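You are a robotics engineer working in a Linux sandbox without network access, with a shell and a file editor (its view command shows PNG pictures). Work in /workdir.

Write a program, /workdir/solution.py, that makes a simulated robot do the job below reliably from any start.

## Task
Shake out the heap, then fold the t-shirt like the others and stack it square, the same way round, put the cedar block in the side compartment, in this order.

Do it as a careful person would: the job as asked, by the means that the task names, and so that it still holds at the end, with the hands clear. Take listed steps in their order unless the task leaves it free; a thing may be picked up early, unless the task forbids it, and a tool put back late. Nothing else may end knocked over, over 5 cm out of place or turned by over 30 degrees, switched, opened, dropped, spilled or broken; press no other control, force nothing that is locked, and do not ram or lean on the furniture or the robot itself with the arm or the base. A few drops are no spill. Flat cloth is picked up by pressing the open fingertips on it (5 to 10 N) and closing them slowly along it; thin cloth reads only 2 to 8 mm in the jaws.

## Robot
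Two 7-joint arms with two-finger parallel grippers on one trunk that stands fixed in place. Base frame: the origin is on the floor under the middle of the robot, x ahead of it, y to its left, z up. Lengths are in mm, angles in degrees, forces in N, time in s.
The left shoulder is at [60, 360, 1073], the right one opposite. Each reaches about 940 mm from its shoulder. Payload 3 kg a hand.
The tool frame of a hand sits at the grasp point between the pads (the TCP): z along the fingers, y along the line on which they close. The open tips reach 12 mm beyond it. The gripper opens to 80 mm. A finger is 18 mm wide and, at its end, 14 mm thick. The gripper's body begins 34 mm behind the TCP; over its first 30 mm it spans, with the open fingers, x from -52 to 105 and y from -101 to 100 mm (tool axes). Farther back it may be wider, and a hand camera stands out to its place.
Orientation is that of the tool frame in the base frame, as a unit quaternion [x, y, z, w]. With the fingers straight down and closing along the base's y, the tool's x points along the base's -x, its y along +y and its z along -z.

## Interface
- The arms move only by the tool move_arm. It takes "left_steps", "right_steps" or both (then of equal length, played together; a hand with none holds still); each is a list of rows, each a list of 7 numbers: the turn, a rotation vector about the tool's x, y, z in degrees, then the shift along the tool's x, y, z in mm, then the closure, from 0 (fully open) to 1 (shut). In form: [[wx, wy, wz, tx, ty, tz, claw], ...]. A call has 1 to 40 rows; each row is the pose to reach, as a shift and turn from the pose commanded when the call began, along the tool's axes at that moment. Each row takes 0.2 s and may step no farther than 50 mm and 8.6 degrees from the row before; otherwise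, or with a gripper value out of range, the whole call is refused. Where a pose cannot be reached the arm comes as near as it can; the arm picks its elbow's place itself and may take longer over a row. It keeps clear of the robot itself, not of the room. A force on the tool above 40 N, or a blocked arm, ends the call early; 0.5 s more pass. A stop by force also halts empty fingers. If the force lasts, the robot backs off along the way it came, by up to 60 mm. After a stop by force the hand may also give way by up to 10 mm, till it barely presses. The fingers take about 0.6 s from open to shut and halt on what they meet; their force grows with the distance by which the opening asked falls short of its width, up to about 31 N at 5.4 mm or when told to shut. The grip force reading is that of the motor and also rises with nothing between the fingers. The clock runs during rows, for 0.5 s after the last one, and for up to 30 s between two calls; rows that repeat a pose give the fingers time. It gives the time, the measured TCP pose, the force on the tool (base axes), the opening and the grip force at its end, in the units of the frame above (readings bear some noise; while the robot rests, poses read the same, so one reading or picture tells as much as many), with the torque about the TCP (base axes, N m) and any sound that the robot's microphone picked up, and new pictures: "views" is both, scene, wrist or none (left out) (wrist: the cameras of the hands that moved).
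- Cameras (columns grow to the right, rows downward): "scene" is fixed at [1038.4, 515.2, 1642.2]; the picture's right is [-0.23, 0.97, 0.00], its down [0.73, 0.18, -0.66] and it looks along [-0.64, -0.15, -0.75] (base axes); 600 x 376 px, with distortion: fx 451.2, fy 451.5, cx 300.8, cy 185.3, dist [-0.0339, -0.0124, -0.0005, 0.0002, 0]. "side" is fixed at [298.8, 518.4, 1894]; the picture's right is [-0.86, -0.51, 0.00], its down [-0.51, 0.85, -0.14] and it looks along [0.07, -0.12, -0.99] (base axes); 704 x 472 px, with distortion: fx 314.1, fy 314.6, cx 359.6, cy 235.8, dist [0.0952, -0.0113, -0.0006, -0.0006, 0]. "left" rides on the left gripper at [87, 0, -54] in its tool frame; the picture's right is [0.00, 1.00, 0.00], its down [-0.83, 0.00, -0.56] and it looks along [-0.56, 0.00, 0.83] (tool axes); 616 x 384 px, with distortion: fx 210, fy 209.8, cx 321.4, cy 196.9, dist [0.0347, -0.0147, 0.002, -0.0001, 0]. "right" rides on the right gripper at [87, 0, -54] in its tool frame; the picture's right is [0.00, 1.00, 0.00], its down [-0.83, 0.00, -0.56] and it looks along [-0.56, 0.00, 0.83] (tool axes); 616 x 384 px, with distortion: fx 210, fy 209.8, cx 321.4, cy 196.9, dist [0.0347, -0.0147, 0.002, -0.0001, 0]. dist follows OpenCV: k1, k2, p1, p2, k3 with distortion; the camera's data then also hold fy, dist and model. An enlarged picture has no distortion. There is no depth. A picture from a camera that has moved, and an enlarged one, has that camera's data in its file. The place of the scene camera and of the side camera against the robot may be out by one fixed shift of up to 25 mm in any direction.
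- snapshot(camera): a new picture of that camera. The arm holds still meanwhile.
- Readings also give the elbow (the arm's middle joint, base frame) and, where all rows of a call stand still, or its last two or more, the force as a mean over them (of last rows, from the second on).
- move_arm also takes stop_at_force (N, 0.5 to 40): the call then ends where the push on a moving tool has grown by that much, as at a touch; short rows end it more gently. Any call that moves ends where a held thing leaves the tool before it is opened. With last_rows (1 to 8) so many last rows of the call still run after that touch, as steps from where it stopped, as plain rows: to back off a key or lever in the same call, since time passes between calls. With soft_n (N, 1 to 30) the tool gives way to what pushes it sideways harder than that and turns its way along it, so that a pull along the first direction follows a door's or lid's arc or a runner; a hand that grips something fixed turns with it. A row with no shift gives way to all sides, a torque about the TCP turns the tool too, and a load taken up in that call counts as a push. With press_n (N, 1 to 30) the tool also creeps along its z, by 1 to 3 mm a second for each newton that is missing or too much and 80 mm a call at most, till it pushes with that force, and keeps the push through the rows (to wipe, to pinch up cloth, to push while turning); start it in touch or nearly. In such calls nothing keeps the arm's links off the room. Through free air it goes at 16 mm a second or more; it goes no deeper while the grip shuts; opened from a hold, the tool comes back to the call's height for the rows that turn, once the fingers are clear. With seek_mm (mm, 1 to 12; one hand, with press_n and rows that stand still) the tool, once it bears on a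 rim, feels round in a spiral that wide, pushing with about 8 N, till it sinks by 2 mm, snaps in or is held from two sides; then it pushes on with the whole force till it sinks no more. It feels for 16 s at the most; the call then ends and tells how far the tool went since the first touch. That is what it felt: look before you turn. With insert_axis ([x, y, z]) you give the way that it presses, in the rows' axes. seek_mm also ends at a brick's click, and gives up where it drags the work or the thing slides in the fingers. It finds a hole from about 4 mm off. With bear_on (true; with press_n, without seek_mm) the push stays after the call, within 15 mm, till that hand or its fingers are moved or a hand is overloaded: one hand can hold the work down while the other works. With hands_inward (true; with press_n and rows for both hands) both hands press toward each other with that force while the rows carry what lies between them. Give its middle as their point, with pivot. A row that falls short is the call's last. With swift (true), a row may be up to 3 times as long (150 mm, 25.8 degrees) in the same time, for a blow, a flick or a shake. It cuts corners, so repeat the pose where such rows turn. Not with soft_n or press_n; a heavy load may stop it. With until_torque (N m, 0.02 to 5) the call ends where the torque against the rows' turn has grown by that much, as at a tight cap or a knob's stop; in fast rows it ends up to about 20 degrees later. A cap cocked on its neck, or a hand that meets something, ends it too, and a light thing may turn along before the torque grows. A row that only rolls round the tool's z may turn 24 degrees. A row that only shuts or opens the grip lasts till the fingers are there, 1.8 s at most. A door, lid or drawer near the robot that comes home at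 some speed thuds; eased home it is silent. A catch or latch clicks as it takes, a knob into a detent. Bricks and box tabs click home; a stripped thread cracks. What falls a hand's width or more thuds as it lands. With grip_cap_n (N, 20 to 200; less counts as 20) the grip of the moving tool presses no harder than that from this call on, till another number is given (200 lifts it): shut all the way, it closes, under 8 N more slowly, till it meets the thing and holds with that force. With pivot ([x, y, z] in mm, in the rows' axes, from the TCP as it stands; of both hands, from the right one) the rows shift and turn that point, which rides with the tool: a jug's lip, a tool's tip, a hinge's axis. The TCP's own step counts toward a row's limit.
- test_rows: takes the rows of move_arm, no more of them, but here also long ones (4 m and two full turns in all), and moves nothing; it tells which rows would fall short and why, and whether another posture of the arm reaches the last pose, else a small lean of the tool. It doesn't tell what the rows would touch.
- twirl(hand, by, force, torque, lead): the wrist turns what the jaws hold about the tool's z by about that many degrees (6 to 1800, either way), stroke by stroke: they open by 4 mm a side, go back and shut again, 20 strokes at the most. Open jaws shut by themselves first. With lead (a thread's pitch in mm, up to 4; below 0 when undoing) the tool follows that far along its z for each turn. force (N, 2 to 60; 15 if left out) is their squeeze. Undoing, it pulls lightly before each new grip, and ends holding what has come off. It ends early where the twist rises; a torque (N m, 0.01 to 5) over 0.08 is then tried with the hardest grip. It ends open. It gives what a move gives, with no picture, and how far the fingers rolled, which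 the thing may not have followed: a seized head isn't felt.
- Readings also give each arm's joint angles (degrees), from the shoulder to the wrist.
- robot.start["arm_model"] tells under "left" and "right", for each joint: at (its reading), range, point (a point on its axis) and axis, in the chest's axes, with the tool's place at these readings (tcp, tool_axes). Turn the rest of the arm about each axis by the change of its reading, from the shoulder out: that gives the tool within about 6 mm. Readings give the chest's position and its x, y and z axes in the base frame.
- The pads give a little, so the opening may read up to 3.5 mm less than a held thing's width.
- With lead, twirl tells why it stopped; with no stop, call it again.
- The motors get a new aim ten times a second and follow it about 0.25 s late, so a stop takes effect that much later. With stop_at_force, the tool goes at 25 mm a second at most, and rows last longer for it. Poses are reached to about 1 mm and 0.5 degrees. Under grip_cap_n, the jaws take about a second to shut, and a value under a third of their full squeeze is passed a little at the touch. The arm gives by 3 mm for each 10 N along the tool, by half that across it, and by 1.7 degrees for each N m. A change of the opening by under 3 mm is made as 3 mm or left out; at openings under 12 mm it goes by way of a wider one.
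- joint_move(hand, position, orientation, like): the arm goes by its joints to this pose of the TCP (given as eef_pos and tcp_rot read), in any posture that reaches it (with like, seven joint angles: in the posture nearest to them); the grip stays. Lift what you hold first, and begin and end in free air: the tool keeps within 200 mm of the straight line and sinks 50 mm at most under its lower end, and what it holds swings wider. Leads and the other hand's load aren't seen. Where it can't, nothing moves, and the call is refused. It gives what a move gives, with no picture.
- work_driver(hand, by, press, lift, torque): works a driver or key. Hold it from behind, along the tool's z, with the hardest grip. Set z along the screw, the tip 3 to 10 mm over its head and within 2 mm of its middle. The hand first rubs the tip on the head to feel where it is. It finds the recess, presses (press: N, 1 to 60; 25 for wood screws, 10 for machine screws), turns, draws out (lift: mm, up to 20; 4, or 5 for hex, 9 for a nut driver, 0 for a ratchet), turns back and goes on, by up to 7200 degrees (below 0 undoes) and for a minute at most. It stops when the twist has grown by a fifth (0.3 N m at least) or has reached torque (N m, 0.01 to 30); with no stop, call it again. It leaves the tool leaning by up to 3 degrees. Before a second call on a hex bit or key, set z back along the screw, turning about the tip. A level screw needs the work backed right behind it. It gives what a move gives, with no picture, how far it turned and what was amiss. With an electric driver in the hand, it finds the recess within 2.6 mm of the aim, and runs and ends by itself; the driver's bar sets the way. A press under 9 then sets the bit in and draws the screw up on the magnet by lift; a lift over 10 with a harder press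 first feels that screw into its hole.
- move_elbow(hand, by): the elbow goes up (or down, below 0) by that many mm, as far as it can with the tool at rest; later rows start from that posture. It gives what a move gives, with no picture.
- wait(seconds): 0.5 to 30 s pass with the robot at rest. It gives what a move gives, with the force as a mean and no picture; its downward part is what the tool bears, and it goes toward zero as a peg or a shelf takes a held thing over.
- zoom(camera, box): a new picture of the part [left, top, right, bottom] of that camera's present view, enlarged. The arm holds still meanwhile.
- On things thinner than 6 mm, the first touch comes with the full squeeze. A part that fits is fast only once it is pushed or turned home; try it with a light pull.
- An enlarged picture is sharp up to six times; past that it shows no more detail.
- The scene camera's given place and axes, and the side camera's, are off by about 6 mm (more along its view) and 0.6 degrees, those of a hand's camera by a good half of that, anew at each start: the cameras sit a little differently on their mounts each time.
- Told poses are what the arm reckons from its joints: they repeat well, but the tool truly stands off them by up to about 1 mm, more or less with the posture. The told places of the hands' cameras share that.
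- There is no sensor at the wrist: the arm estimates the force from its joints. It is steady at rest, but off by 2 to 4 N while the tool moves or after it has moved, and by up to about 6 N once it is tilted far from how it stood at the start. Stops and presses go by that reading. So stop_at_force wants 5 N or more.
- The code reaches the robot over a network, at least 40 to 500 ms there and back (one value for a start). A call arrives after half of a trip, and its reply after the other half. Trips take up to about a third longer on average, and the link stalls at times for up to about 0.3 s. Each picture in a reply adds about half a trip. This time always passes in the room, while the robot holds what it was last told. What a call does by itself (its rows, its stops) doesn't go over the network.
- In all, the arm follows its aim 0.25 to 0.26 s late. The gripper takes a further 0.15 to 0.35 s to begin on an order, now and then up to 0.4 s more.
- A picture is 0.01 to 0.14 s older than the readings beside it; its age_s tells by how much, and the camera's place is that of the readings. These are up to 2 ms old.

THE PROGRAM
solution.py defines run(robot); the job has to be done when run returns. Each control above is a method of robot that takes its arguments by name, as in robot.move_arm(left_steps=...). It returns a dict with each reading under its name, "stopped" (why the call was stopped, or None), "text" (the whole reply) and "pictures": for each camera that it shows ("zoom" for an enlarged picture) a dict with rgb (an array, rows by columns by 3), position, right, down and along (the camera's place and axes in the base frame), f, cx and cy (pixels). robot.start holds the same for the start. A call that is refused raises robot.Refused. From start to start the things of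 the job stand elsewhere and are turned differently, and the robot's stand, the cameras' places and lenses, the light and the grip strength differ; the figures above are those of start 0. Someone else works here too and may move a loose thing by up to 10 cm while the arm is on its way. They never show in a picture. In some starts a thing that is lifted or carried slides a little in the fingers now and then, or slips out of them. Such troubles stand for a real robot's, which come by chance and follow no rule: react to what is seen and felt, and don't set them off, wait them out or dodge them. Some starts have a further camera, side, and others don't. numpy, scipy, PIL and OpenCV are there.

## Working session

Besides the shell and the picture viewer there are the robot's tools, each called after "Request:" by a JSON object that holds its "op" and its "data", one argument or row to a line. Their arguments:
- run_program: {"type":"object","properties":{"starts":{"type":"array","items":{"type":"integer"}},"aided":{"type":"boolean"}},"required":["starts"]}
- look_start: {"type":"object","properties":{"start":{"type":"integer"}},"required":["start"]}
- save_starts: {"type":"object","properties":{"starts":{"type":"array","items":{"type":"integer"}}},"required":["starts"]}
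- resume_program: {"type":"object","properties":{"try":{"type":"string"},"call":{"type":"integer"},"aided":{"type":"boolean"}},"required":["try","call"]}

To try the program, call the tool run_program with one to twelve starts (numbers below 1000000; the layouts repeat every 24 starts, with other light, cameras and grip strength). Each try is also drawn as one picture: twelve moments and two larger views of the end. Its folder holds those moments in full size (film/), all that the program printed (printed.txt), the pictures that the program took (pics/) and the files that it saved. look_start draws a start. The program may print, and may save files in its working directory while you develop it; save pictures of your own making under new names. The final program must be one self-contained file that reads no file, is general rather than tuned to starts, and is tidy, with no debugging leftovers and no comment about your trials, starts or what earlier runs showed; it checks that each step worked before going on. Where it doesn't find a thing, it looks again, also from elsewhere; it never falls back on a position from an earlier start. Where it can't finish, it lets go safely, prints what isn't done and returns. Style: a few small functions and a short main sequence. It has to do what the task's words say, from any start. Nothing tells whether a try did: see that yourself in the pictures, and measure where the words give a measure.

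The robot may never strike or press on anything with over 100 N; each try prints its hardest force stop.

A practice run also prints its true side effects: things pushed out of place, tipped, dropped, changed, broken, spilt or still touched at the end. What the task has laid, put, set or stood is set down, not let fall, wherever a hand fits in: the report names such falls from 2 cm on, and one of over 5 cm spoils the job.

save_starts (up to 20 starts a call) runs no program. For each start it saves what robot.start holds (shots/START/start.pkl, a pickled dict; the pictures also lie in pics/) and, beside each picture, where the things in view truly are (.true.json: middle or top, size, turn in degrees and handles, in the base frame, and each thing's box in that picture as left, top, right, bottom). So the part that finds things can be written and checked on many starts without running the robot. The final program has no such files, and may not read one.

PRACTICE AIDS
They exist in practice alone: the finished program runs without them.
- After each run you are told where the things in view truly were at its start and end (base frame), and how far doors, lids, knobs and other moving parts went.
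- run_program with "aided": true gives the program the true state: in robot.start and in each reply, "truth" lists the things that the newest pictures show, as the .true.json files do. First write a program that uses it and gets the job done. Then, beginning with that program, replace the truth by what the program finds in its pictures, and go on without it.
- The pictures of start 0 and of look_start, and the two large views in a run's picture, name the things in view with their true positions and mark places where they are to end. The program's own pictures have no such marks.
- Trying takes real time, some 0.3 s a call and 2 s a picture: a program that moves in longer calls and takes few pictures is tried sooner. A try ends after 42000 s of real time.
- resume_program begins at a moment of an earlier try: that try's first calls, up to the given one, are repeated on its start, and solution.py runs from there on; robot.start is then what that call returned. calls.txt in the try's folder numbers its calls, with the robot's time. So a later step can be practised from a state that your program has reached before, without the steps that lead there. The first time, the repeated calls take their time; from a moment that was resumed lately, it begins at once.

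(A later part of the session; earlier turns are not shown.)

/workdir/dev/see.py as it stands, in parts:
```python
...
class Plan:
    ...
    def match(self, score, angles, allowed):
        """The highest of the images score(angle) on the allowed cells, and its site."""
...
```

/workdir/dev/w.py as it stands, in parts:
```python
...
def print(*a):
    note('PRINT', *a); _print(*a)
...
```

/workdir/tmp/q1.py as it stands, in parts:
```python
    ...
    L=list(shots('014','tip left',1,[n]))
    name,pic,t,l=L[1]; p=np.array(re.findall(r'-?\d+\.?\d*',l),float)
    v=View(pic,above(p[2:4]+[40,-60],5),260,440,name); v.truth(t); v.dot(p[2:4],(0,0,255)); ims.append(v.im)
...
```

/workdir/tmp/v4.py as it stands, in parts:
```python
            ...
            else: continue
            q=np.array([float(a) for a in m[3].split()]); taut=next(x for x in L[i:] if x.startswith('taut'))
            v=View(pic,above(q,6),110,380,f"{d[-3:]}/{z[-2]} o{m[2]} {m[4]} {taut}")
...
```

View /workdir/tmp/a.png

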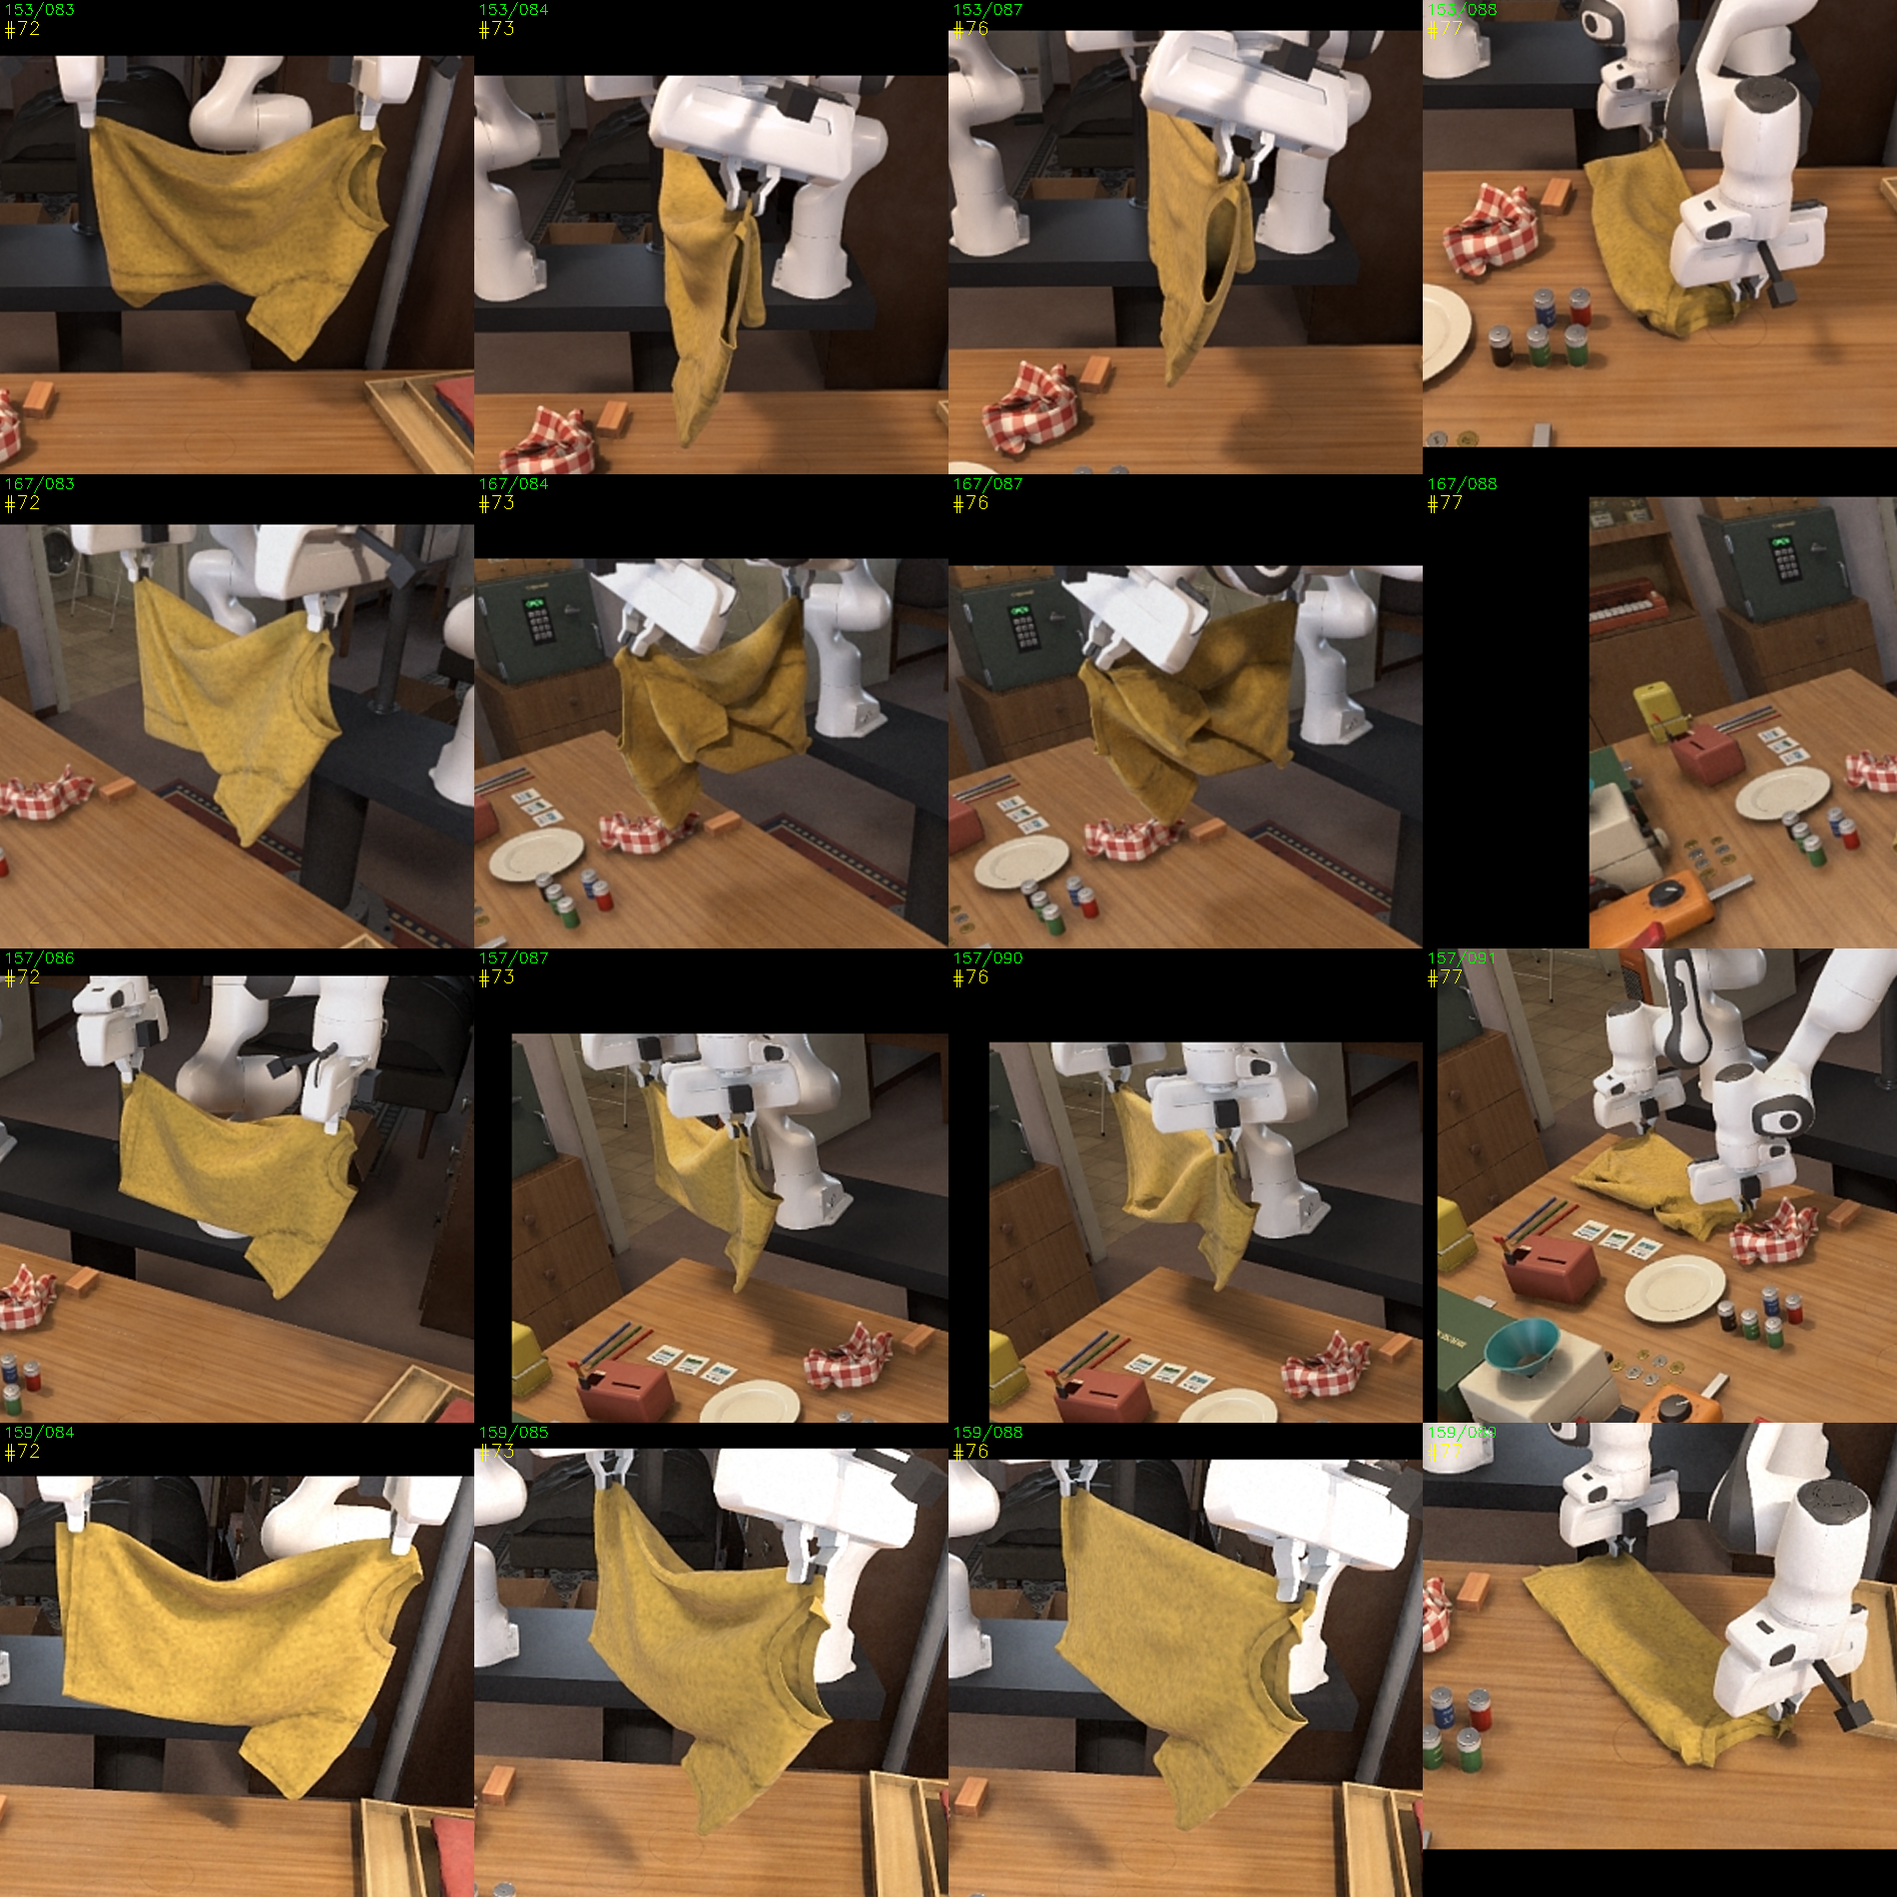

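```bash
cd /workdir && sed -i "s/taut=next(x for x in L\[i:\] if x.startswith('taut'))/taut=next((x for x in L[i:] if x.startswith('taut')),'')/" tmp/v4.py && python tmp/v4.py 018 016 && echo ok
```

```text
ok
```

View /workdir/tmp/a.png

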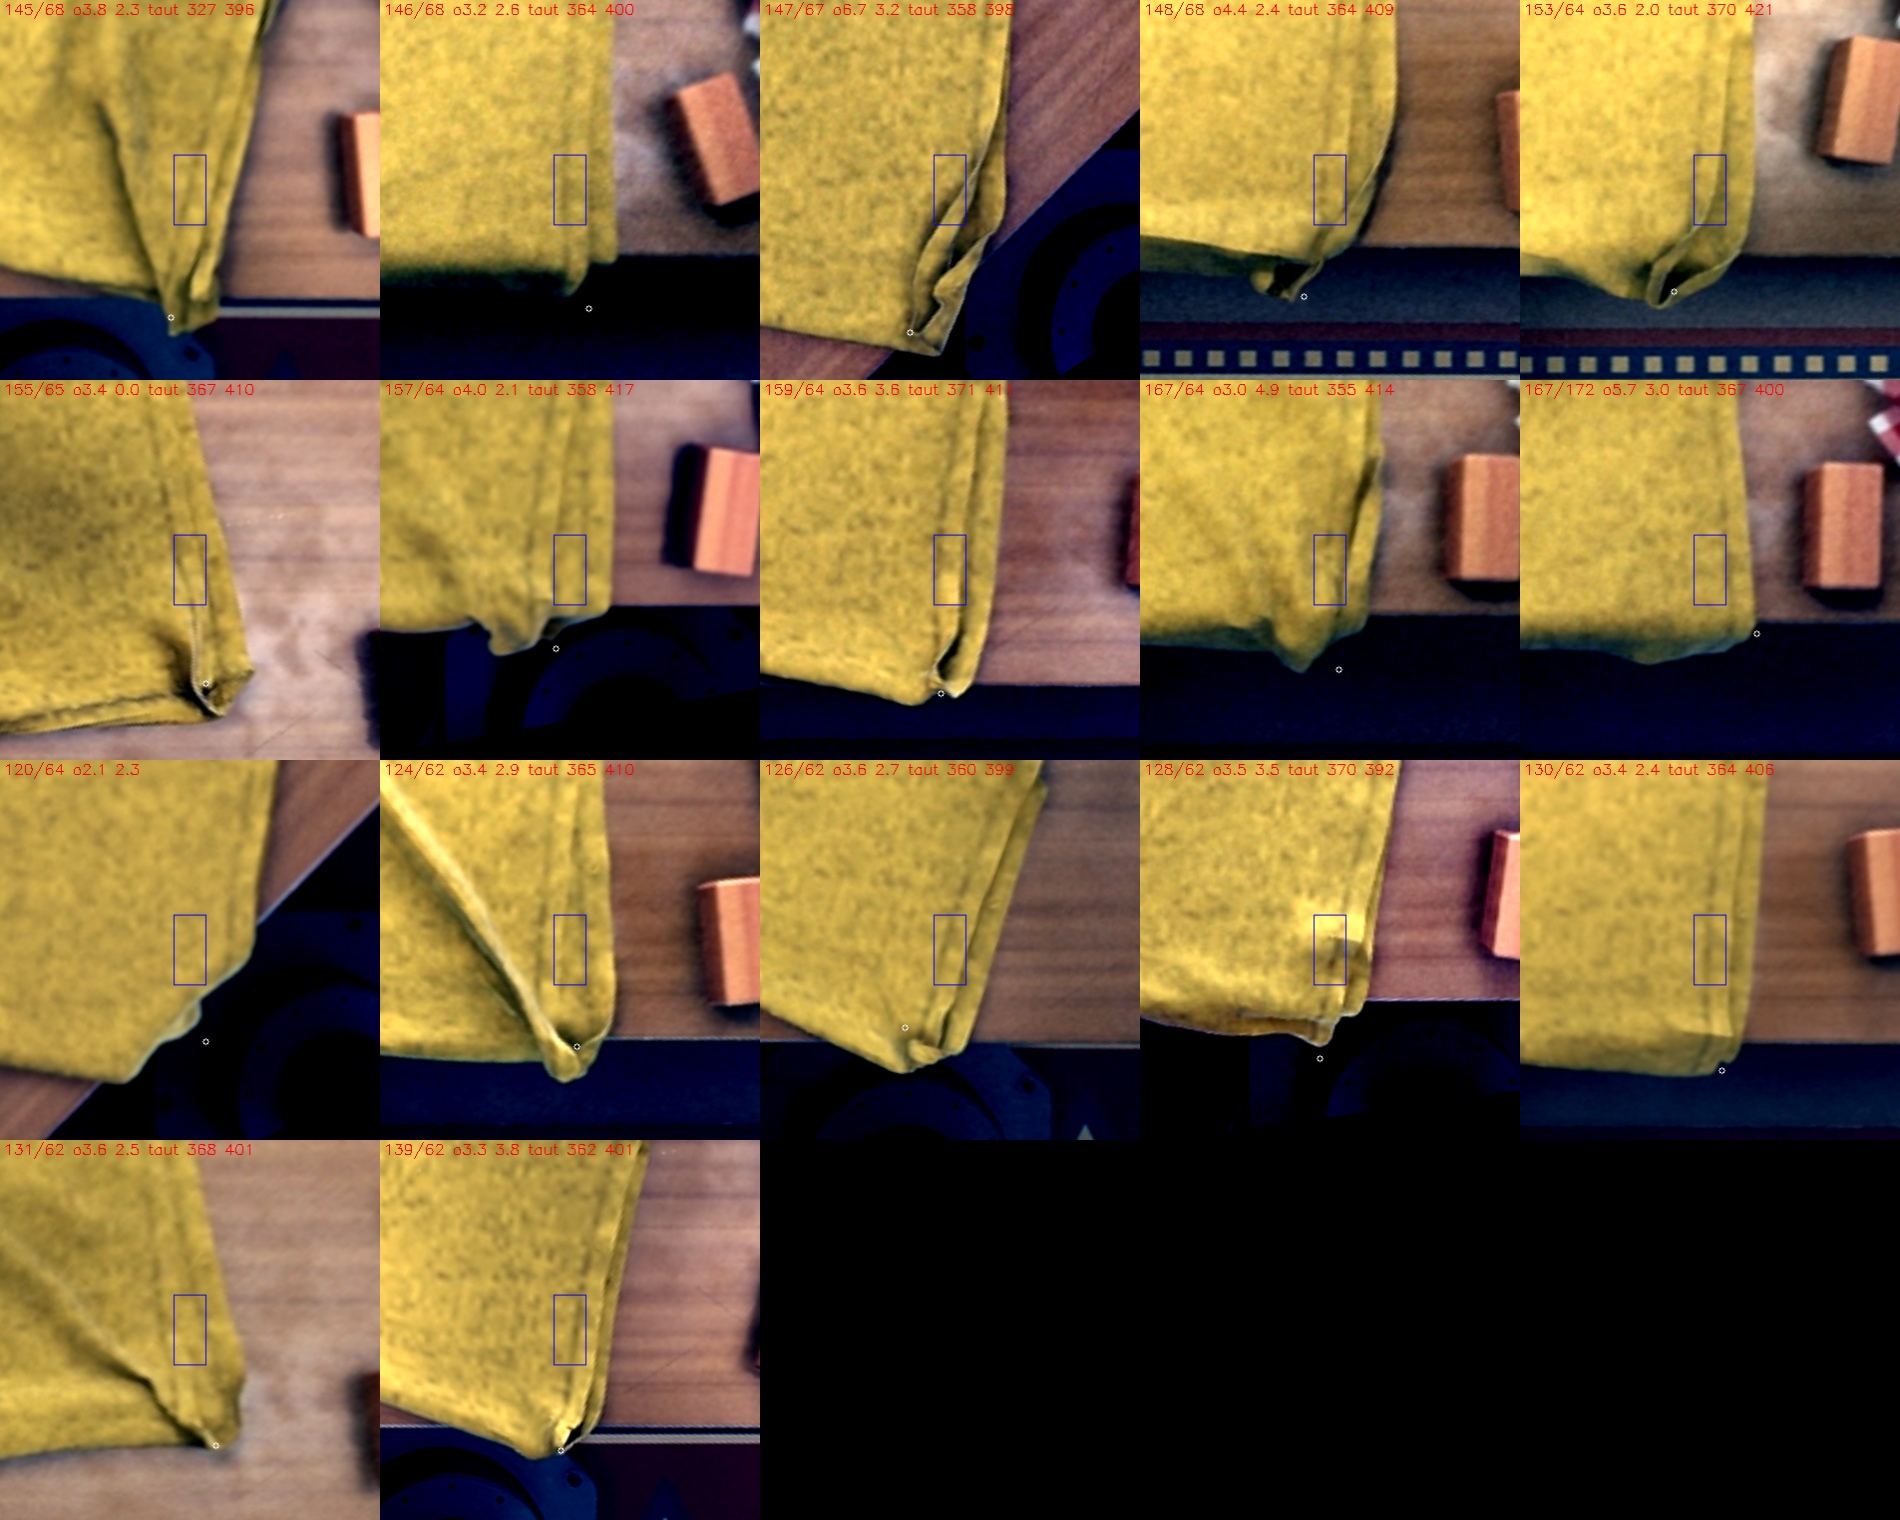

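```bash
cd /workdir && cat > tmp/tr.py <<'EOF'
# compact truth trace: tr.py run start from to
import sys,re
run,n,a,b=sys.argv[1],sys.argv[2],int(sys.argv[3]),int(sys.argv[4]); cur=0; T=''
for l in open(f'/workdir/runs/{run}_start{n}/log.txt'):
    m=re.match(r'  #(\d+) ',l)
    if m: cur=int(m[1])
    if not a<=cur<=b: continue
    if m and re.match(r'  #\d+ (move_arm|zoom)',l):
        v=re.findall(r'-?\d+\.?\d*',l.split(' ',4)[4] if 'None' not in l else l.split('None')[1])
        if len(v)>=15:
            v=[int(float(x)) for x in v]; T=' '.join(f'{k}({v[3*i]},{v[3*i+1]},{v[3*i+2]-780})' for i,k in enumerate(('H0','H1','S2','S3','N')))
            if 'zoom' in l: print(f'#{cur} zoom',T); T=''
    elif m and (T or ' 8 ' in l[:32] or 'stopped' in l or 'short' in l):
        hs=re.findall(r'([LR])\[\s*(-?\d+)\s+(-?\d+)\s+(-?\d+)\].*? o([\d.]+)',l)
        if not re.search(r'\) 8 ',l) or not T: print(f'#{cur}',' '.join(f'{h}({x},{y},{int(z)-780})o{o}' for h,x,y,z,o in hs),'|',T,(l[l.index('stopped'):][:60].strip() if 'stopped' in l else ''))
        T=''
    elif not m and not l.startswith(('PRINT','site','blocks','band','elbow')): print(l[:80].rstrip())
EOF
python tmp/tr.py 018 144 14 48; echo; python tmp/tr.py 018 152 14 48; echo; python tmp/tr.py 018 147 14 40
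```

```text
#14 zoom H0(751,103,1) H1(817,93,1) S2(859,88,5) S3(668,107,1) N(857,41,1)
tray 0.102 [ 83.8 879.6 321. ]
bench [ 83.8 879.6 321. ] [ 55.  892.9 413.1] [780.1 127.8] [512.5 282.   40. ]
#16 zoom H0(751,103,1) H1(817,93,1) S2(859,88,5) S3(668,107,1) N(857,41,1)
#21 L(765,118,570)o8.4 | H0(759,132,326) H1(800,130,330) S2(820,132,506) S3(735,78,428) N(872,112,505) 
#23 L(624,197,306)o8.4 | H0(581,224,72) H1(616,207,69) S2(656,222,227) S3(538,167,166) N(707,198,206) 
#24 L(813,-45,33)o8.4 | H0(687,110,2) H1(694,94,1) S2(833,19,15) S3(712,-1,-38) N(882,-3,2) 
#29 zoom H0(687,110,2) H1(694,94,1) S2(835,22,12) S3(711,2,-38) N(882,-3,2)
tip right [690.4 130.3] 32 [0.]
#32 R(691,130,22)o4.4 |  
#33 R(694,132,565)o4.4 | H0(691,151,530) H1(664,192,483) S2(765,160,182) S3(678,188,189) N(825,125,183) 
#35 R(722,160,500)o4.4 | H0(720,179,464) H1(691,223,420) S2(773,197,114) S3(681,215,125) N(824,176,109) 
#36 R(860,-131,212)o4.4 | H0(849,-122,176) H1(861,-46,117) S2(822,87,1) S3(734,73,4) N(856,51,2) 
#38 zoom H0(849,-123,175) H1(862,-47,116) S2(822,87,1) S3(734,73,4) N(856,51,2)
tip left [743.9  68.2] 32 [0.]
#41 L(746,67,17)o3.6 |  
#42 L(731,94,424)o3.6 R(876,-158,429)o4.4 | H0(870,-145,394) H1(917,-75,342) S2(907,-100,46) S3(714,99,409) N(764,69,174) 
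#43 L(486,733,430)o3.4 R(454,446,430)o4.0 | H0(455,476,409) H1(510,499,335) S2(453,503,39) S3(479,749,417) N(481,719,177) 
#44 L(493,788,430)o3.6 R(448,391,430)o4.0 | H0(535,444,393) H1(534,365,331) S2(467,507,57) S3(485,804,416) N(501,706,192) stopped in row 3 (right hand): the force on the tool changed
taut 299 400
#47 R(435,372,527)o80.0 |  
#48 R(434,371,529)o80.0 |  

#14 zoom H0(538,-132,1) H1(570,-191,1) S2(590,-228,5) S3(492,-64,1) N(552,-254,1)
tray 0.115 [628.1 867.8 269. ]
bench [628.1 867.8 269. ] [617.3 897.4 360.9] [ 562.9 -140.1] [467. 191. 170.]
#16 zoom H0(538,-132,1) H1(570,-191,1) S2(590,-228,5) S3(492,-64,1) N(552,-254,1)
#21 R(560,-139,569)o9.3 | H0(567,-125,317) H1(559,-155,327) S2(576,-165,471) S3(496,-135,420) N(571,-215,473) 
#23 R(540,-30,303)o9.3 | H0(546,-15,48) H1(542,-39,58) S2(561,-53,204) S3(476,-42,120) N(567,-96,204) 
#24 R(516,-332,32)o9.4 | H0(534,-132,2) H1(532,-162,2) S2(526,-282,1) S3(399,-200,1) N(528,-331,1) 
#28 zoom H0(534,-132,2) H1(532,-162,1) S2(537,-290,1) S3(394,-205,-1) N(529,-334,4)
tip right [ 533.8 -129.1] 32 [0.]
#31 R(535,-128,19)o8.2 |  
#32 R(539,-130,566)o2.5 | H0(540,-103,447) H1(582,-75,395) S2(585,-120,151) S3(488,-214,181) N(589,-178,162) 
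#34 R(535,-68,500)o2.5 | H0(537,-34,382) H1(563,-10,329) S2(587,-26,87) S3(481,-115,107) N(591,-68,94) 
#35 R(507,-387,210)o2.5 | H0(524,-341,103) H1(529,-303,55) S2(586,-121,23) S3(456,-215,1) N(582,-142,2) 
#37 zoom H0(524,-341,104) H1(529,-303,56) S2(586,-121,22) S3(456,-215,1) N(582,-142,2)
tip left [ 511.6 -114.9] 32 [0.]
#40 L(513,-116,21)o7.6 |  
#41 L(514,-94,427)o6.8 R(508,-412,430)o2.5 | H0(527,-341,349) H1(535,-283,330) S2(575,-100,410) S3(472,-180,153) N(584,-112,345) 
#42 L(686,590,430)o6.8 R(532,310,429)o2.5 | H0(586,373,351) H1(623,414,324) S2(738,557,411) S3(611,544,153) N(744,538,347) 
#43 L(715,641,430)o6.8 R(505,257,430)o2.5 | H0(567,324,394) H1(615,365,330) S2(759,596,407) S3(588,504,213) N(732,580,349) stopped in row 3 (left hand): the force on the tool changed
taut 330 438
#46 R(500,251,488)o80.0 |  
#47 R(502,252,488)o80.0 |  
#48 R(501,251,489)o80.0 |  

#14 zoom H0(745,96,1) H1(809,78,1) S2(849,66,5) S3(664,112,1) N(841,20,1)
tray 0.127 [103.9 898.4 320. ]
bench [103.9 898.4 320. ] [ 76.1 912.1 412.1] [769.5 106.4] [484.5 341.5  40. ]
#16 zoom H0(745,96,1) H1(809,78,1) S2(849,66,5) S3(664,112,1) N(841,20,1)
#21 L(760,101,570)o11.5 | H0(700,149,325) H1(747,123,327) S2(847,95,540) S3(712,91,452) N(838,35,528) 
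#23 L(602,210,303)o11.5 | H0(499,249,81) H1(547,236,71) S2(668,218,239) S3(521,198,202) N(667,159,218) 
#24 L(802,-18,31)o11.5 | H0(627,155,3) H1(646,134,1) S2(866,7,4) S3(697,21,1) N(842,-43,1) 
#29 zoom H0(632,153,2) H1(649,126,1) S2(859,-2,2) S3(695,2,-11) N(859,-68,2)
tip right [640.6 139.4] 32 [0.]
#32 R(641,139,18)o3.5 |  
#33 R(642,137,566)o3.5 | H0(632,146,549) H1(574,148,308) S2(680,167,80) S3(584,114,224) N(711,87,144) 
#35 R(695,183,500)o3.5 | H0(689,194,482) H1(636,215,242) S2(721,208,16) S3(638,170,160) N(737,129,77) 
#36 R(840,-103,210)o3.5 | H0(828,-99,193) H1(740,13,23) S2(754,206,2) S3(726,-3,1) N(772,102,2) 
#38 zoom H0(828,-99,193) H1(740,13,23) S2(754,206,2) S3(726,-3,1) N(772,102,2)
tip left [718.6 175.7] 32 [0.]
```

```bash
cd /workdir && python tmp/tr.py 018 144 49 145 | cut -c1-200; echo; python tmp/tr.py 018 152 49 130 | cut -c1-200
```

```text
#49 R(435,370,531)o80.0 |  
#50 R(434,369,533)o80.0 |  
#51 R(434,369,534)o80.0 |  
#52 R(434,368,536)o80.0 |  
AGAIN an arm could not get where it was to go ['  File "solution.py", line 299,
#54 L(492,786,571)o3.4 | H0(531,709,265) H1(442,800,103) S2(564,727,111) S3(484,801,558) N(510,803,319) 
#56 L(453,298,479)o3.4 | H0(529,273,172) H1(405,311,10) S2(540,300,23) S3(435,300,465) N(454,345,232) 
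#57 L(194,704,33)o3.4 | H0(412,484,15) H1(353,369,-84) S2(525,402,10) S3(175,707,19) N(329,519,2) 
#62 zoom H0(412,484,16) H1(355,371,-84) S2(525,402,10) S3(175,708,3) N(329,519,2)
tip right [448.6 380.7] 32 [7.]
#65 R(451,384,16)o1.4 |  
#69 R(451,386,15)o2.8 |  
#70 R(454,388,564)o2.8 | H0(428,388,127) H1(463,331,291) S2(487,370,520) S3(401,460,136) N(504,400,338) 
#72 R(722,159,499)o2.6 | H0(687,158,58) H1(776,112,224) S2(751,130,447) S3(682,222,65) N(778,153,266) 
#73 R(860,-129,212)o2.6 | H0(712,107,2) H1(836,-78,11) S2(870,-154,141) S3(696,168,8) N(840,-7,16) 
#75 zoom H0(712,107,2) H1(836,-78,11) S2(869,-154,140) S3(696,168,8) N(839,-7,15)
tip left [711.1 161.8] 32 [0.]
#78 L(713,160,15)o3.4 |  
#79 L(704,178,426)o3.4 R(869,-149,430)o2.6 | H0(732,108,101) H1(888,-154,141) S2(888,-167,363) S3(689,183,418) N(811,31,285) 
#80 L(490,773,427)o3.2 R(451,407,430)o2.4 | H0(474,700,99) H1(428,397,144) S2(449,389,361) S3(482,785,420) N(488,597,281) 
#81 L(496,822,428)o3.4 R(445,358,430)o2.4 | H0(484,698,143) H1(454,408,159) S2(462,359,348) S3(488,834,422) N(496,595,331) stopped in row 3 (right hand): the force on the tool changed
taut 379 467
#84 L(596,803,125)o3.2 R(545,355,124)o2.4 | H0(410,713,2) H1(395,402,2) S2(556,351,44) S3(588,815,118) N(586,586,17) 
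#88 zoom H0(422,712,2) H1(383,401,2) S2(553,337,47) S3(596,752,7) N(600,545,2)
tip left [411.2 614.7] 32 [0.]
#91 L(413,616,15)o2.0 |  
#92 L(411,619,474)o2.0 R(548,350,477)o2.4 | H0(405,606,376) H1(438,515,280) S2(547,332,409) S3(495,592,113) N(565,377,230) 
#93 L(483,725,477)o1.8 R(457,424,477)o2.4 | H0(467,719,381) H1(444,628,282) S2(440,421,405) S3(529,669,112) N(459,453,226) 
#94 L(487,782,477)o1.8 R(451,366,476)o2.4 | H0(475,751,384) H1(456,623,337) S2(450,358,394) S3(527,662,155) N(454,436,237) stopped in row 3 (right hand): the force on the tool changed
taut 312 418
#97 L(312,786,22)o1.8 R(280,389,21)o2.2 | H0(401,759,2) H1(401,623,5) S2(321,379,-7) S3(624,653,12) N(520,419,2) 
#102 zoom H0(404,765,2) H1(405,632,7) S2(297,407,-8) S3(626,653,11) N(510,422,2)
flat 0.72 [425.1 550.5  66. ]
AGAIN the shirt does not lie flat ['  File "solution.py", line 1138, in stack_sh
#103 L(-8,984,362)o80.0 |  
#105 zoom H0(404,765,2) H1(405,632,7) S2(297,407,-8) S3(626,653,11) N(510,422,2)
tip right [371.5 382.8] 32 [0.]
#108 R(373,386,15)o2.4 |  
#109 R(369,385,566)o2.4 | H0(339,455,96) H1(333,383,185) S2(335,359,466) S3(441,377,190) N(389,362,445) 
#111 R(721,158,499)o2.4 | H0(711,191,25) H1(674,183,120) S2(670,151,404) S3(750,125,122) N(724,130,380) 
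#112 R(861,-129,211)o2.4 | H0(749,174,2) H1(757,54,7) S2(798,-138,122) S3(824,25,1) N(895,-123,68) 
#114 zoom H0(749,174,2) H1(757,54,7) S2(799,-143,122) S3(824,25,1) N(896,-122,69)
tip left [699.2 155.8] 32 [0.]
#117 L(700,154,15)o3.6 |  
#118 L(691,172,426)o3.6 R(872,-146,430)o2.4 | H0(707,184,402) H1(704,79,184) S2(823,-160,335) S3(800,71,136) N(888,-106,295) 
#119 L(492,775,430)o3.6 R(447,406,433)o2.2 | H0(515,776,404) H1(457,697,186) S2(381,412,350) S3(515,633,135) N(477,437,294) 
#120 L(498,830,430)o3.6 R(443,348,431)o2.2 | H0(524,819,399) H1(467,684,242) S2(403,374,340) S3(522,638,188) N(477,416,303) stopped in row 3 (right hand): the force on the tool changed
taut 379 485
#123 L(596,812,125)o3.6 R(543,345,123)o2.2 | H0(623,801,95) H1(467,689,5) S2(509,361,29) S3(480,646,1) N(548,406,7) 
#127 zoom H0(653,775,8) H1(471,675,5) S2(495,335,33) S3(479,637,1) N(535,391,6)
tip left [453.5 630. ] 32 [0.]
#130 L(455,631,16)o3.6 |  
#131 L(454,636,473)o3.6 R(543,340,476)o2.2 | H0(471,716,232) H1(457,673,460) S2(503,350,386) S3(476,647,451) N(495,409,383) 
#132 L(483,728,477)o3.6 R(458,420,477)o2.2 | H0(531,797,236) H1(499,763,465) S2(406,452,399) S3(507,732,454) N(430,507,385) 
#133 L(485,751,477)o3.6 R(455,398,478)o2.2 | H0(536,783,228) H1(502,784,462) S2(414,466,413) S3(508,752,453) N(442,514,408) stopped in row 2 (right hand): the force on the tool changed
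taut 319 354
#136 L(310,755,22)o3.6 R(280,421,23)o2.0 | H0(564,785,2) H1(336,785,10) S2(288,482,1) S3(337,761,2) N(299,512,2) 
#141 zoom H0(564,784,2) H1(340,790,12) S2(286,481,1) S3(338,759,1) N(298,510,2)
flat 0.56 [400.1 610.5  90. ]
AGAIN the shirt does not lie flat ['  File "solution.py", line 1138, in stack_sh
#143 zoom H0(564,784,2) H1(340,790,12) S2(286,481,1) S3(338,759,1) N(298,510,2)
tip left [311.6 437.3] 32 [0.]

#49 R(502,252,488)o80.0 |  
#50 R(502,251,488)o80.0 |  
#51 R(502,251,490)o80.0 |  
AGAIN an arm could not get where it was to go ['  File "solution.py", line 299,
#52 R(675,-399,403)o80.0 |  
#53 L(715,639,569)o6.5 | H0(784,680,165) H1(677,644,213) S2(766,595,555) S3(751,663,268) N(785,601,488) 
#55 L(449,238,480)o6.5 | H0(466,332,76) H1(460,216,122) S2(514,253,463) S3(473,302,182) N(514,273,400) 
#56 L(464,712,34)o6.5 | H0(418,389,2) H1(405,387,20) S2(529,714,6) S3(440,462,8) N(509,661,2) stopped in row 21 (left hand): the force on the tool passed
AGAIN stopped in row 21 (left hand): the force on the tool passed its limit at 4
#61 zoom H0(418,389,2) H1(405,387,20) S2(533,714,7) S3(440,461,8) N(509,661,2)
#71 zoom H0(418,389,2) H1(405,387,20) S2(533,714,7) S3(440,461,8) N(509,661,2)
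#80 L(459,532,22)o1.9 |  
#81 L(459,533,569)o1.9 | H0(415,488,234) H1(405,483,422) S2(502,612,372) S3(457,486,148) N(503,625,272) 
#83 L(549,27,391)o1.9 | H0(493,39,53) H1(482,50,243) S2(636,19,194) S3(489,-4,1) N(635,16,87) 
#84 L(431,-346,28)o1.9 | H0(474,-30,5) H1(423,-212,9) S2(531,-197,1) S3(473,-38,1) N(578,-88,24) 
#89 zoom H0(474,-30,5) H1(423,-212,9) S2(531,-197,1) S3(473,-38,1) N(578,-88,24)
tip right [532.4 -26.6] 32 [0.]
#92 R(534,-26,20)o5.5 |  
#93 R(536,-25,564)o4.5 | H0(487,32,265) H1(486,-20,101) S2(605,-46,235) S3(482,-32,508) N(576,-41,493) 
#95 R(535,-68,500)o4.5 | H0(491,-16,194) H1(491,-67,34) S2(597,-103,168) S3(480,-72,445) N(573,-88,427) 
#96 R(508,-387,211)o4.5 | H0(472,-214,17) H1(490,-90,6) S2(569,-268,1) S3(450,-373,168) N(535,-416,134) 
#98 zoom H0(472,-214,17) H1(490,-90,6) S2(569,-268,1) S3(450,-373,168) N(536,-416,134)
tip left [ 484.4 -105.9] 32 [0.]
#101 L(486,-106,15)o0.0 |  
#105 L(484,-108,15)o2.5 |  
#106 L(481,-84,426)o2.4 R(511,-413,430)o4.5 | H0(487,-172,331) H1(486,-70,400) S2(508,-273,130) S3(460,-377,409) N(523,-422,343) 
#107 L(689,595,428)o2.4 R(532,304,428)o4.3 | H0(692,464,181) H1(695,603,401) S2(604,432,126) S3(521,370,411) N(541,299,339) 
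#108 L(729,663,430)o2.4 R(494,234,431)o4.6 | H0(675,475,223) H1(733,665,408) S2(602,470,218) S3(503,292,444) N(504,269,350) stopped in row 3 (left hand): the force on the tool changed
taut 342 488
#111 L(811,610,125)o2.4 R(586,196,125)o4.5 | H0(683,485,2) H1(815,613,101) S2(603,470,1) S3(596,252,136) N(583,227,46) 
#115 zoom H0(672,433,1) H1(769,524,10) S2(587,430,1) S3(596,258,84) N(556,195,50)
tip left [653.9 438.6] 32 [0.]
#118 L(657,438,19)o3.1 |  
#119 L(660,442,473)o3.1 R(582,191,477)o4.3 | H0(705,401,212) H1(669,505,359) S2(664,421,268) S3(598,262,457) N(581,211,392) 
#120 L(662,569,477)o3.1 R(585,316,478)o4.3 | H0(706,531,215) H1(672,638,366) S2(655,556,274) S3(602,394,458) N(589,339,393) 
#121 L(676,610,477)o3.1 R(573,275,476)o4.3 | H0(689,523,230) H1(682,670,363) S2(668,553,299) S3(590,340,490) N(592,327,405) stopped in row 2 (left hand): the force on the tool changed
taut 274 351
#124 L(503,653,22)o3.1 R(410,336,24)o4.3 | H0(721,488,4) H1(606,684,3) S2(641,545,1) S3(420,397,34) N(462,359,2) 
#129 zoom H0(720,488,4) H1(606,685,3) S2(641,546,1) S3(423,416,32) N(464,366,2)
flat 0.53 [574.8 483.5  72. ]
AGAIN the shirt does not lie flat ['  File "solution.py", line 1138, in stack_sh
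```

```bash
cd /workdir && python tmp/tr.py 018 148 128 216 | cut -c1-150; echo; python tmp/tr.py 018 157 83 176 | cut -c1-150 | grep -v '^tip'
```

```text
#128 zoom H0(812,713,40) H1(830,579,48) S2(820,561,53) S3(807,627,57) N(851,628,49)
tip left [847.3 531.7] 32 [0.]
#131 L(850,533,63)o4.0 |  
#132 L(853,534,565)o3.6 | H0(803,555,99) H1(772,508,205) S2(887,480,464) S3(879,582,220) N(867,594,473) 
#134 L(663,-82,478)o3.6 | H0(706,12,27) H1(690,23,129) S2(612,-108,373) S3(687,-54,125) N(726,-70,373) 
#135 L(865,354,31)o3.6 | H0(697,-18,2) H1(741,111,2) S2(808,284,55) S3(752,53,6) N(894,250,9) 
#140 zoom H0(697,-18,2) H1(741,111,2) S2(806,281,53) S3(752,53,6) N(895,248,5)
tip right [704.  -30.7] 32 [0.]
#143 R(706,-29,15)o6.0 |  
#144 R(710,-28,564)o3.2 | H0(716,-37,548) H1(658,-58,293) S2(647,-32,95) S3(676,5,243) N(789,-8,161) 
#147 R(813,-49,210)o3.2 | H0(812,-54,184) H1(716,-13,2) S2(605,190,3) S3(661,94,1) N(768,213,7) 
#149 zoom H0(812,-55,183) H1(716,-13,2) S2(605,190,3) S3(661,94,1) N(768,213,7)
tip left [650.6 228.8] 32 [0.]
#152 L(652,228,16)o6.4 |  
#153 L(644,247,425)o3.2 R(824,-68,429)o3.2 | H0(833,-72,404) H1(733,4,182) S2(596,219,401) S3(652,173,302) N(708,280,318) 
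#154 L(754,285,430)o3.2 R(686,-72,431)o3.2 | H0(681,-71,404) H1(656,44,190) S2(700,297,406) S3(714,225,305) N(824,269,323) 
#155 L(766,348,431)o3.2 R(674,-137,430)o3.2 |  stopped in row 2 (right hand): the force on the tool changed
taut 374 493
#158 L(862,323,126)o3.2 R(773,-147,126)o3.2 | H0(770,-145,99) H1(701,40,5) S2(813,338,94) S3(733,55,1) N(882,254,27) 
#162 zoom H0(771,-156,101) H1(688,4,4) S2(786,152,1) S3(722,23,1) N(907,169,8)
tip left [769.1 109.1] 32 [0.]
#165 L(770,109,17)o3.2 |  
#166 L(774,116,472)o3.2 R(774,-156,477)o3.2 | H0(775,-158,451) H1(762,63,348) S2(776,111,426) S3(759,102,371) N(783,159,319) 
#167 L(747,263,476)o3.2 R(724,-4,477)o3.2 | H0(725,-8,453) H1(715,216,353) S2(743,261,429) S3(721,251,376) N(745,312,324) 
#168 L(751,302,477)o3.2 R(720,-43,477)o3.2 |  stopped in row 2 (left hand): the force on the tool changed
taut 278 347
#171 L(576,310,23)o3.2 R(547,-22,23)o3.2 | H0(547,-16,1) H1(600,208,1) S2(600,298,1) S3(628,264,1) N(733,327,2) 
#176 zoom H0(539,-4,-6) H1(599,208,1) S2(600,301,1) S3(627,264,1) N(733,327,2)
flat 0.36 [621. 181.  90.]
AGAIN the shirt does not lie flat ['  File "solution.py", line 1138, in stack_sh
#179 zoom H0(539,-4,-6) H1(599,208,1) S2(600,301,1) S3(627,264,1) N(733,327,2)
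tip right [563.9   0.7] 32 [0.2]
#182 R(565,2,16)o2.8 |  
#183 R(566,1,566)o2.8 | H0(551,-16,540) H1(629,-40,311) S2(531,64,127) S3(611,-22,270) N(649,-9,196) 
#185 R(655,230,500)o2.8 | H0(655,225,465) H1(715,186,257) S2(622,291,68) S3(702,203,216) N(727,212,139) 
#186 R(813,-47,209)o2.8 | H0(801,-65,182) H1(820,-24,2) S2(646,240,2) S3(809,42,1) N(783,114,1) 
#188 zoom H0(801,-66,182) H1(820,-24,2) S2(646,240,2) S3(809,42,1) N(783,114,1)
tip left [650.1 226.5] 32 [0.]
#191 L(652,225,15)o3.6 |  
#192 L(642,243,425)o3.6 R(824,-66,430)o2.8 | H0(818,-79,398) H1(759,22,186) S2(638,245,411) S3(820,-27,149) N(717,184,212) 
#193 L(754,284,430)o3.6 R(687,-72,430)o2.8 | H0(664,-78,404) H1(686,48,186) S2(753,288,416) S3(712,-31,139) N(776,193,213) 
#194 L(766,348,430)o3.6 R(674,-136,430)o2.8 |  stopped in row 2 (left hand): the force on the tool changed
taut 372 492
#197 L(863,323,125)o3.6 R(774,-148,124)o2.8 | H0(751,-153,99) H1(731,43,9) S2(862,326,111) S3(684,-32,1) N(797,190,2) 
#201 zoom H0(750,-156,98) H1(720,22,10) S2(925,147,3) S3(671,-45,1) N(803,167,2)
tip left [738.3 113.2] 32 [0.]
#204 L(741,112,15)o3.2 |  
#205 L(742,117,470)o3.2 R(774,-153,476)o2.8 | H0(755,-159,446) H1(721,55,402) S2(810,151,173) S3(727,64,307) N(748,135,396) 
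#206 L(748,265,476)o3.2 R(724,-7,478)o2.8 | H0(705,-8,448) H1(711,208,410) S2(811,280,174) S3(708,217,316) N(753,279,399) 
#207 L(753,315,476)o3.2 R(719,-57,478)o2.8 |  stopped in row 2 (right hand): the force on the tool changed
taut 284 374
#210 L(576,324,22)o3.2 R(547,-35,22)o2.8 | H0(527,-23,0) H1(579,209,2) S2(878,223,6) S3(651,210,1) N(645,321,2) 
#215 zoom H0(535,-16,-10) H1(577,214,2) S2(877,223,6) S3(650,212,1) N(645,322,3)
flat 0.45 [681. 146.  81.]
AGAIN the shirt does not lie flat ['  File "solution.py", line 1138, in stack_sh

#84 zoom H0(380,-332,-18) H1(585,-376,5) S2(554,-83,1) S3(590,-96,20) N(596,-12,6)
#87 R(622,-21,16)o6.5 |  
#88 R(622,-18,567)o3.4 | H0(526,-46,163) H1(536,-88,195) S2(668,4,385) S3(607,7,304) N(610,-15,548) 
#90 R(587,-403,480)o3.4 | H0(490,-334,84) H1(472,-359,116) S2(624,-413,295) S3(585,-365,220) N(579,-393,465) 
#91 R(443,55,29)o3.4 | H0(474,-290,1) H1(433,-285,2) S2(542,-79,2) S3(497,-140,1) N(432,64,11) 
#95 zoom H0(474,-290,1) H1(433,-285,2) S2(542,-79,2) S3(497,-140,1) N(425,64,2)
#98 R(487,-310,17)o2.1 |  
#99 R(486,-311,567)o2.1 | H0(500,-365,338) H1(497,-321,508) S2(481,-247,194) S3(589,-350,123) N(430,-286,145) 
#101 R(535,-37,499)o2.1 | H0(573,-52,265) H1(549,-35,440) S2(478,22,131) S3(611,31,51) N(472,-32,78) 
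#102 R(508,-355,210)o2.1 | H0(578,-298,25) H1(530,-352,157) S2(491,-102,27) S3(618,-35,8) N(468,-82,4) 
#104 zoom H0(578,-298,25) H1(530,-352,157) S2(491,-102,27) S3(618,-35,8) N(468,-82,4)
#107 L(545,-26,14)o5.7 |  
#108 L(545,-5,427)o5.2 R(504,-377,431)o2.1 | H0(557,-255,230) H1(522,-361,380) S2(506,-58,311) S3(594,0,387) N(500,-21,309) 
#109 L(655,631,429)o5.2 R(512,285,431)o2.1 | H0(601,375,227) H1(528,296,371) S2(601,590,304) S3(704,624,388) N(606,628,309) 
#110 L(673,677,429)o5.5 R(494,239,430)o2.1 |  stopped in row 2 (left hand): the force on the tool changed
taut 386 474
#113 L(762,634,125)o5.2 R(588,208,124)o2.1 | H0(630,346,2) H1(594,229,68) S2(678,540,28) S3(805,613,79) N(695,586,24) 
#117 zoom H0(620,335,2) H1(589,219,64) S2(677,521,22) S3(811,577,9) N(692,566,3)
#120 L(634,467,16)o3.4 |  
#121 L(636,473,472)o3.1 R(586,203,477)o2.1 | H0(540,274,261) H1(573,224,413) S2(646,514,425) S3(616,447,123) N(675,491,273) 
#122 L(653,578,477)o3.1 R(578,315,476)o2.1 | H0(532,392,266) H1(569,343,411) S2(667,618,430) S3(630,550,128) N(694,591,278) 
#123 L(663,610,478)o3.4 R(568,282,477)o2.1 | H0(533,372,267) H1(562,330,431) S2(680,647,426) S3(631,544,134) N(699,596,278) stopped in row 2 (right ha
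taut 285 342
#126 L(489,652,22)o3.4 R(402,336,21)o2.1 | H0(590,349,2) H1(425,365,2) S2(537,694,14) S3(775,514,10) N(672,609,18) 
#131 zoom H0(589,349,2) H1(407,394,2) S2(540,695,13) S3(775,515,10) N(672,610,18)
flat 0.72 [540.8 501.9  45. ]
AGAIN the shirt does not lie flat ['  File "solution.py", line 1138, in stack_sh
#134 zoom H0(589,349,2) H1(407,394,2) S2(540,695,13) S3(775,515,10) N(672,610,18)
#138 R(430,349,14)o0.0 |  
#142 R(431,349,14)o2.1 |  
#143 R(433,352,563)o2.1 | H0(395,333,359) H1(426,364,465) S2(396,434,204) S3(529,391,150) N(417,418,175) 
#145 R(536,-37,500)o1.9 | H0(541,21,295) H1(529,-5,387) S2(609,-12,94) S3(481,-62,49) N(573,-10,63) 
#146 R(506,-356,211)o1.9 | H0(539,-240,51) H1(513,-298,113) S2(599,-78,14) S3(510,-109,1) N(566,-60,15) 
#148 zoom H0(540,-240,51) H1(513,-299,113) S2(599,-78,14) S3(510,-109,1) N(566,-60,15)
#151 L(560,-9,18)o7.8 |  
#152 L(563,8,426)o4.0 R(502,-376,430)o1.9 | H0(537,-212,334) H1(507,-289,364) S2(601,-51,331) S3(555,-23,198) N(599,-13,317) 
#153 L(658,641,428)o3.8 R(510,278,432)o1.9 | H0(579,429,335) H1(528,370,367) S2(687,577,331) S3(654,616,198) N(693,615,319) 
#154 L(675,682,430)o4.0 R(493,236,431)o1.9 |  stopped in row 2 (left hand): the force on the tool changed
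taut 401 481
#157 L(765,637,125)o4.0 R(588,206,125)o1.9 | H0(567,356,2) H1(582,304,71) S2(754,538,32) S3(644,582,1) N(763,583,20) 
#161 zoom H0(543,331,2) H1(571,272,34) S2(738,497,5) S3(634,562,1) N(747,545,3)
#164 L(599,461,14)o2.3 |  
#165 L(600,467,473)o2.3 R(585,200,476)o1.9 | H0(529,372,384) H1(575,288,400) S2(616,403,149) S3(564,430,154) N(620,458,145) 
#166 L(652,576,476)o2.1 R(579,317,478)o1.9 | H0(564,501,384) H1(587,408,406) S2(656,504,149) S3(603,550,157) N(663,564,147) 
#167 L(666,621,476)o2.1 R(565,270,477)o1.9 | H0(597,484,438) H1(582,395,461) S2(668,441,172) S3(609,519,176) N(644,528,159) stopped in row 3 (left han
taut 279 365
#170 L(494,664,22)o2.1 R(399,327,22)o1.9 | H0(435,528,2) H1(410,444,13) S2(740,426,12) S3(666,535,1) N(733,513,3) 
#175 zoom H0(426,507,2) H1(398,424,5) S2(742,426,10) S3(664,534,1) N(733,513,3)
flat 0.71 [580.8 486.9   0. ]
AGAIN the shirt does not lie flat ['  File "solution.py", line 1138, in stack_sh
```

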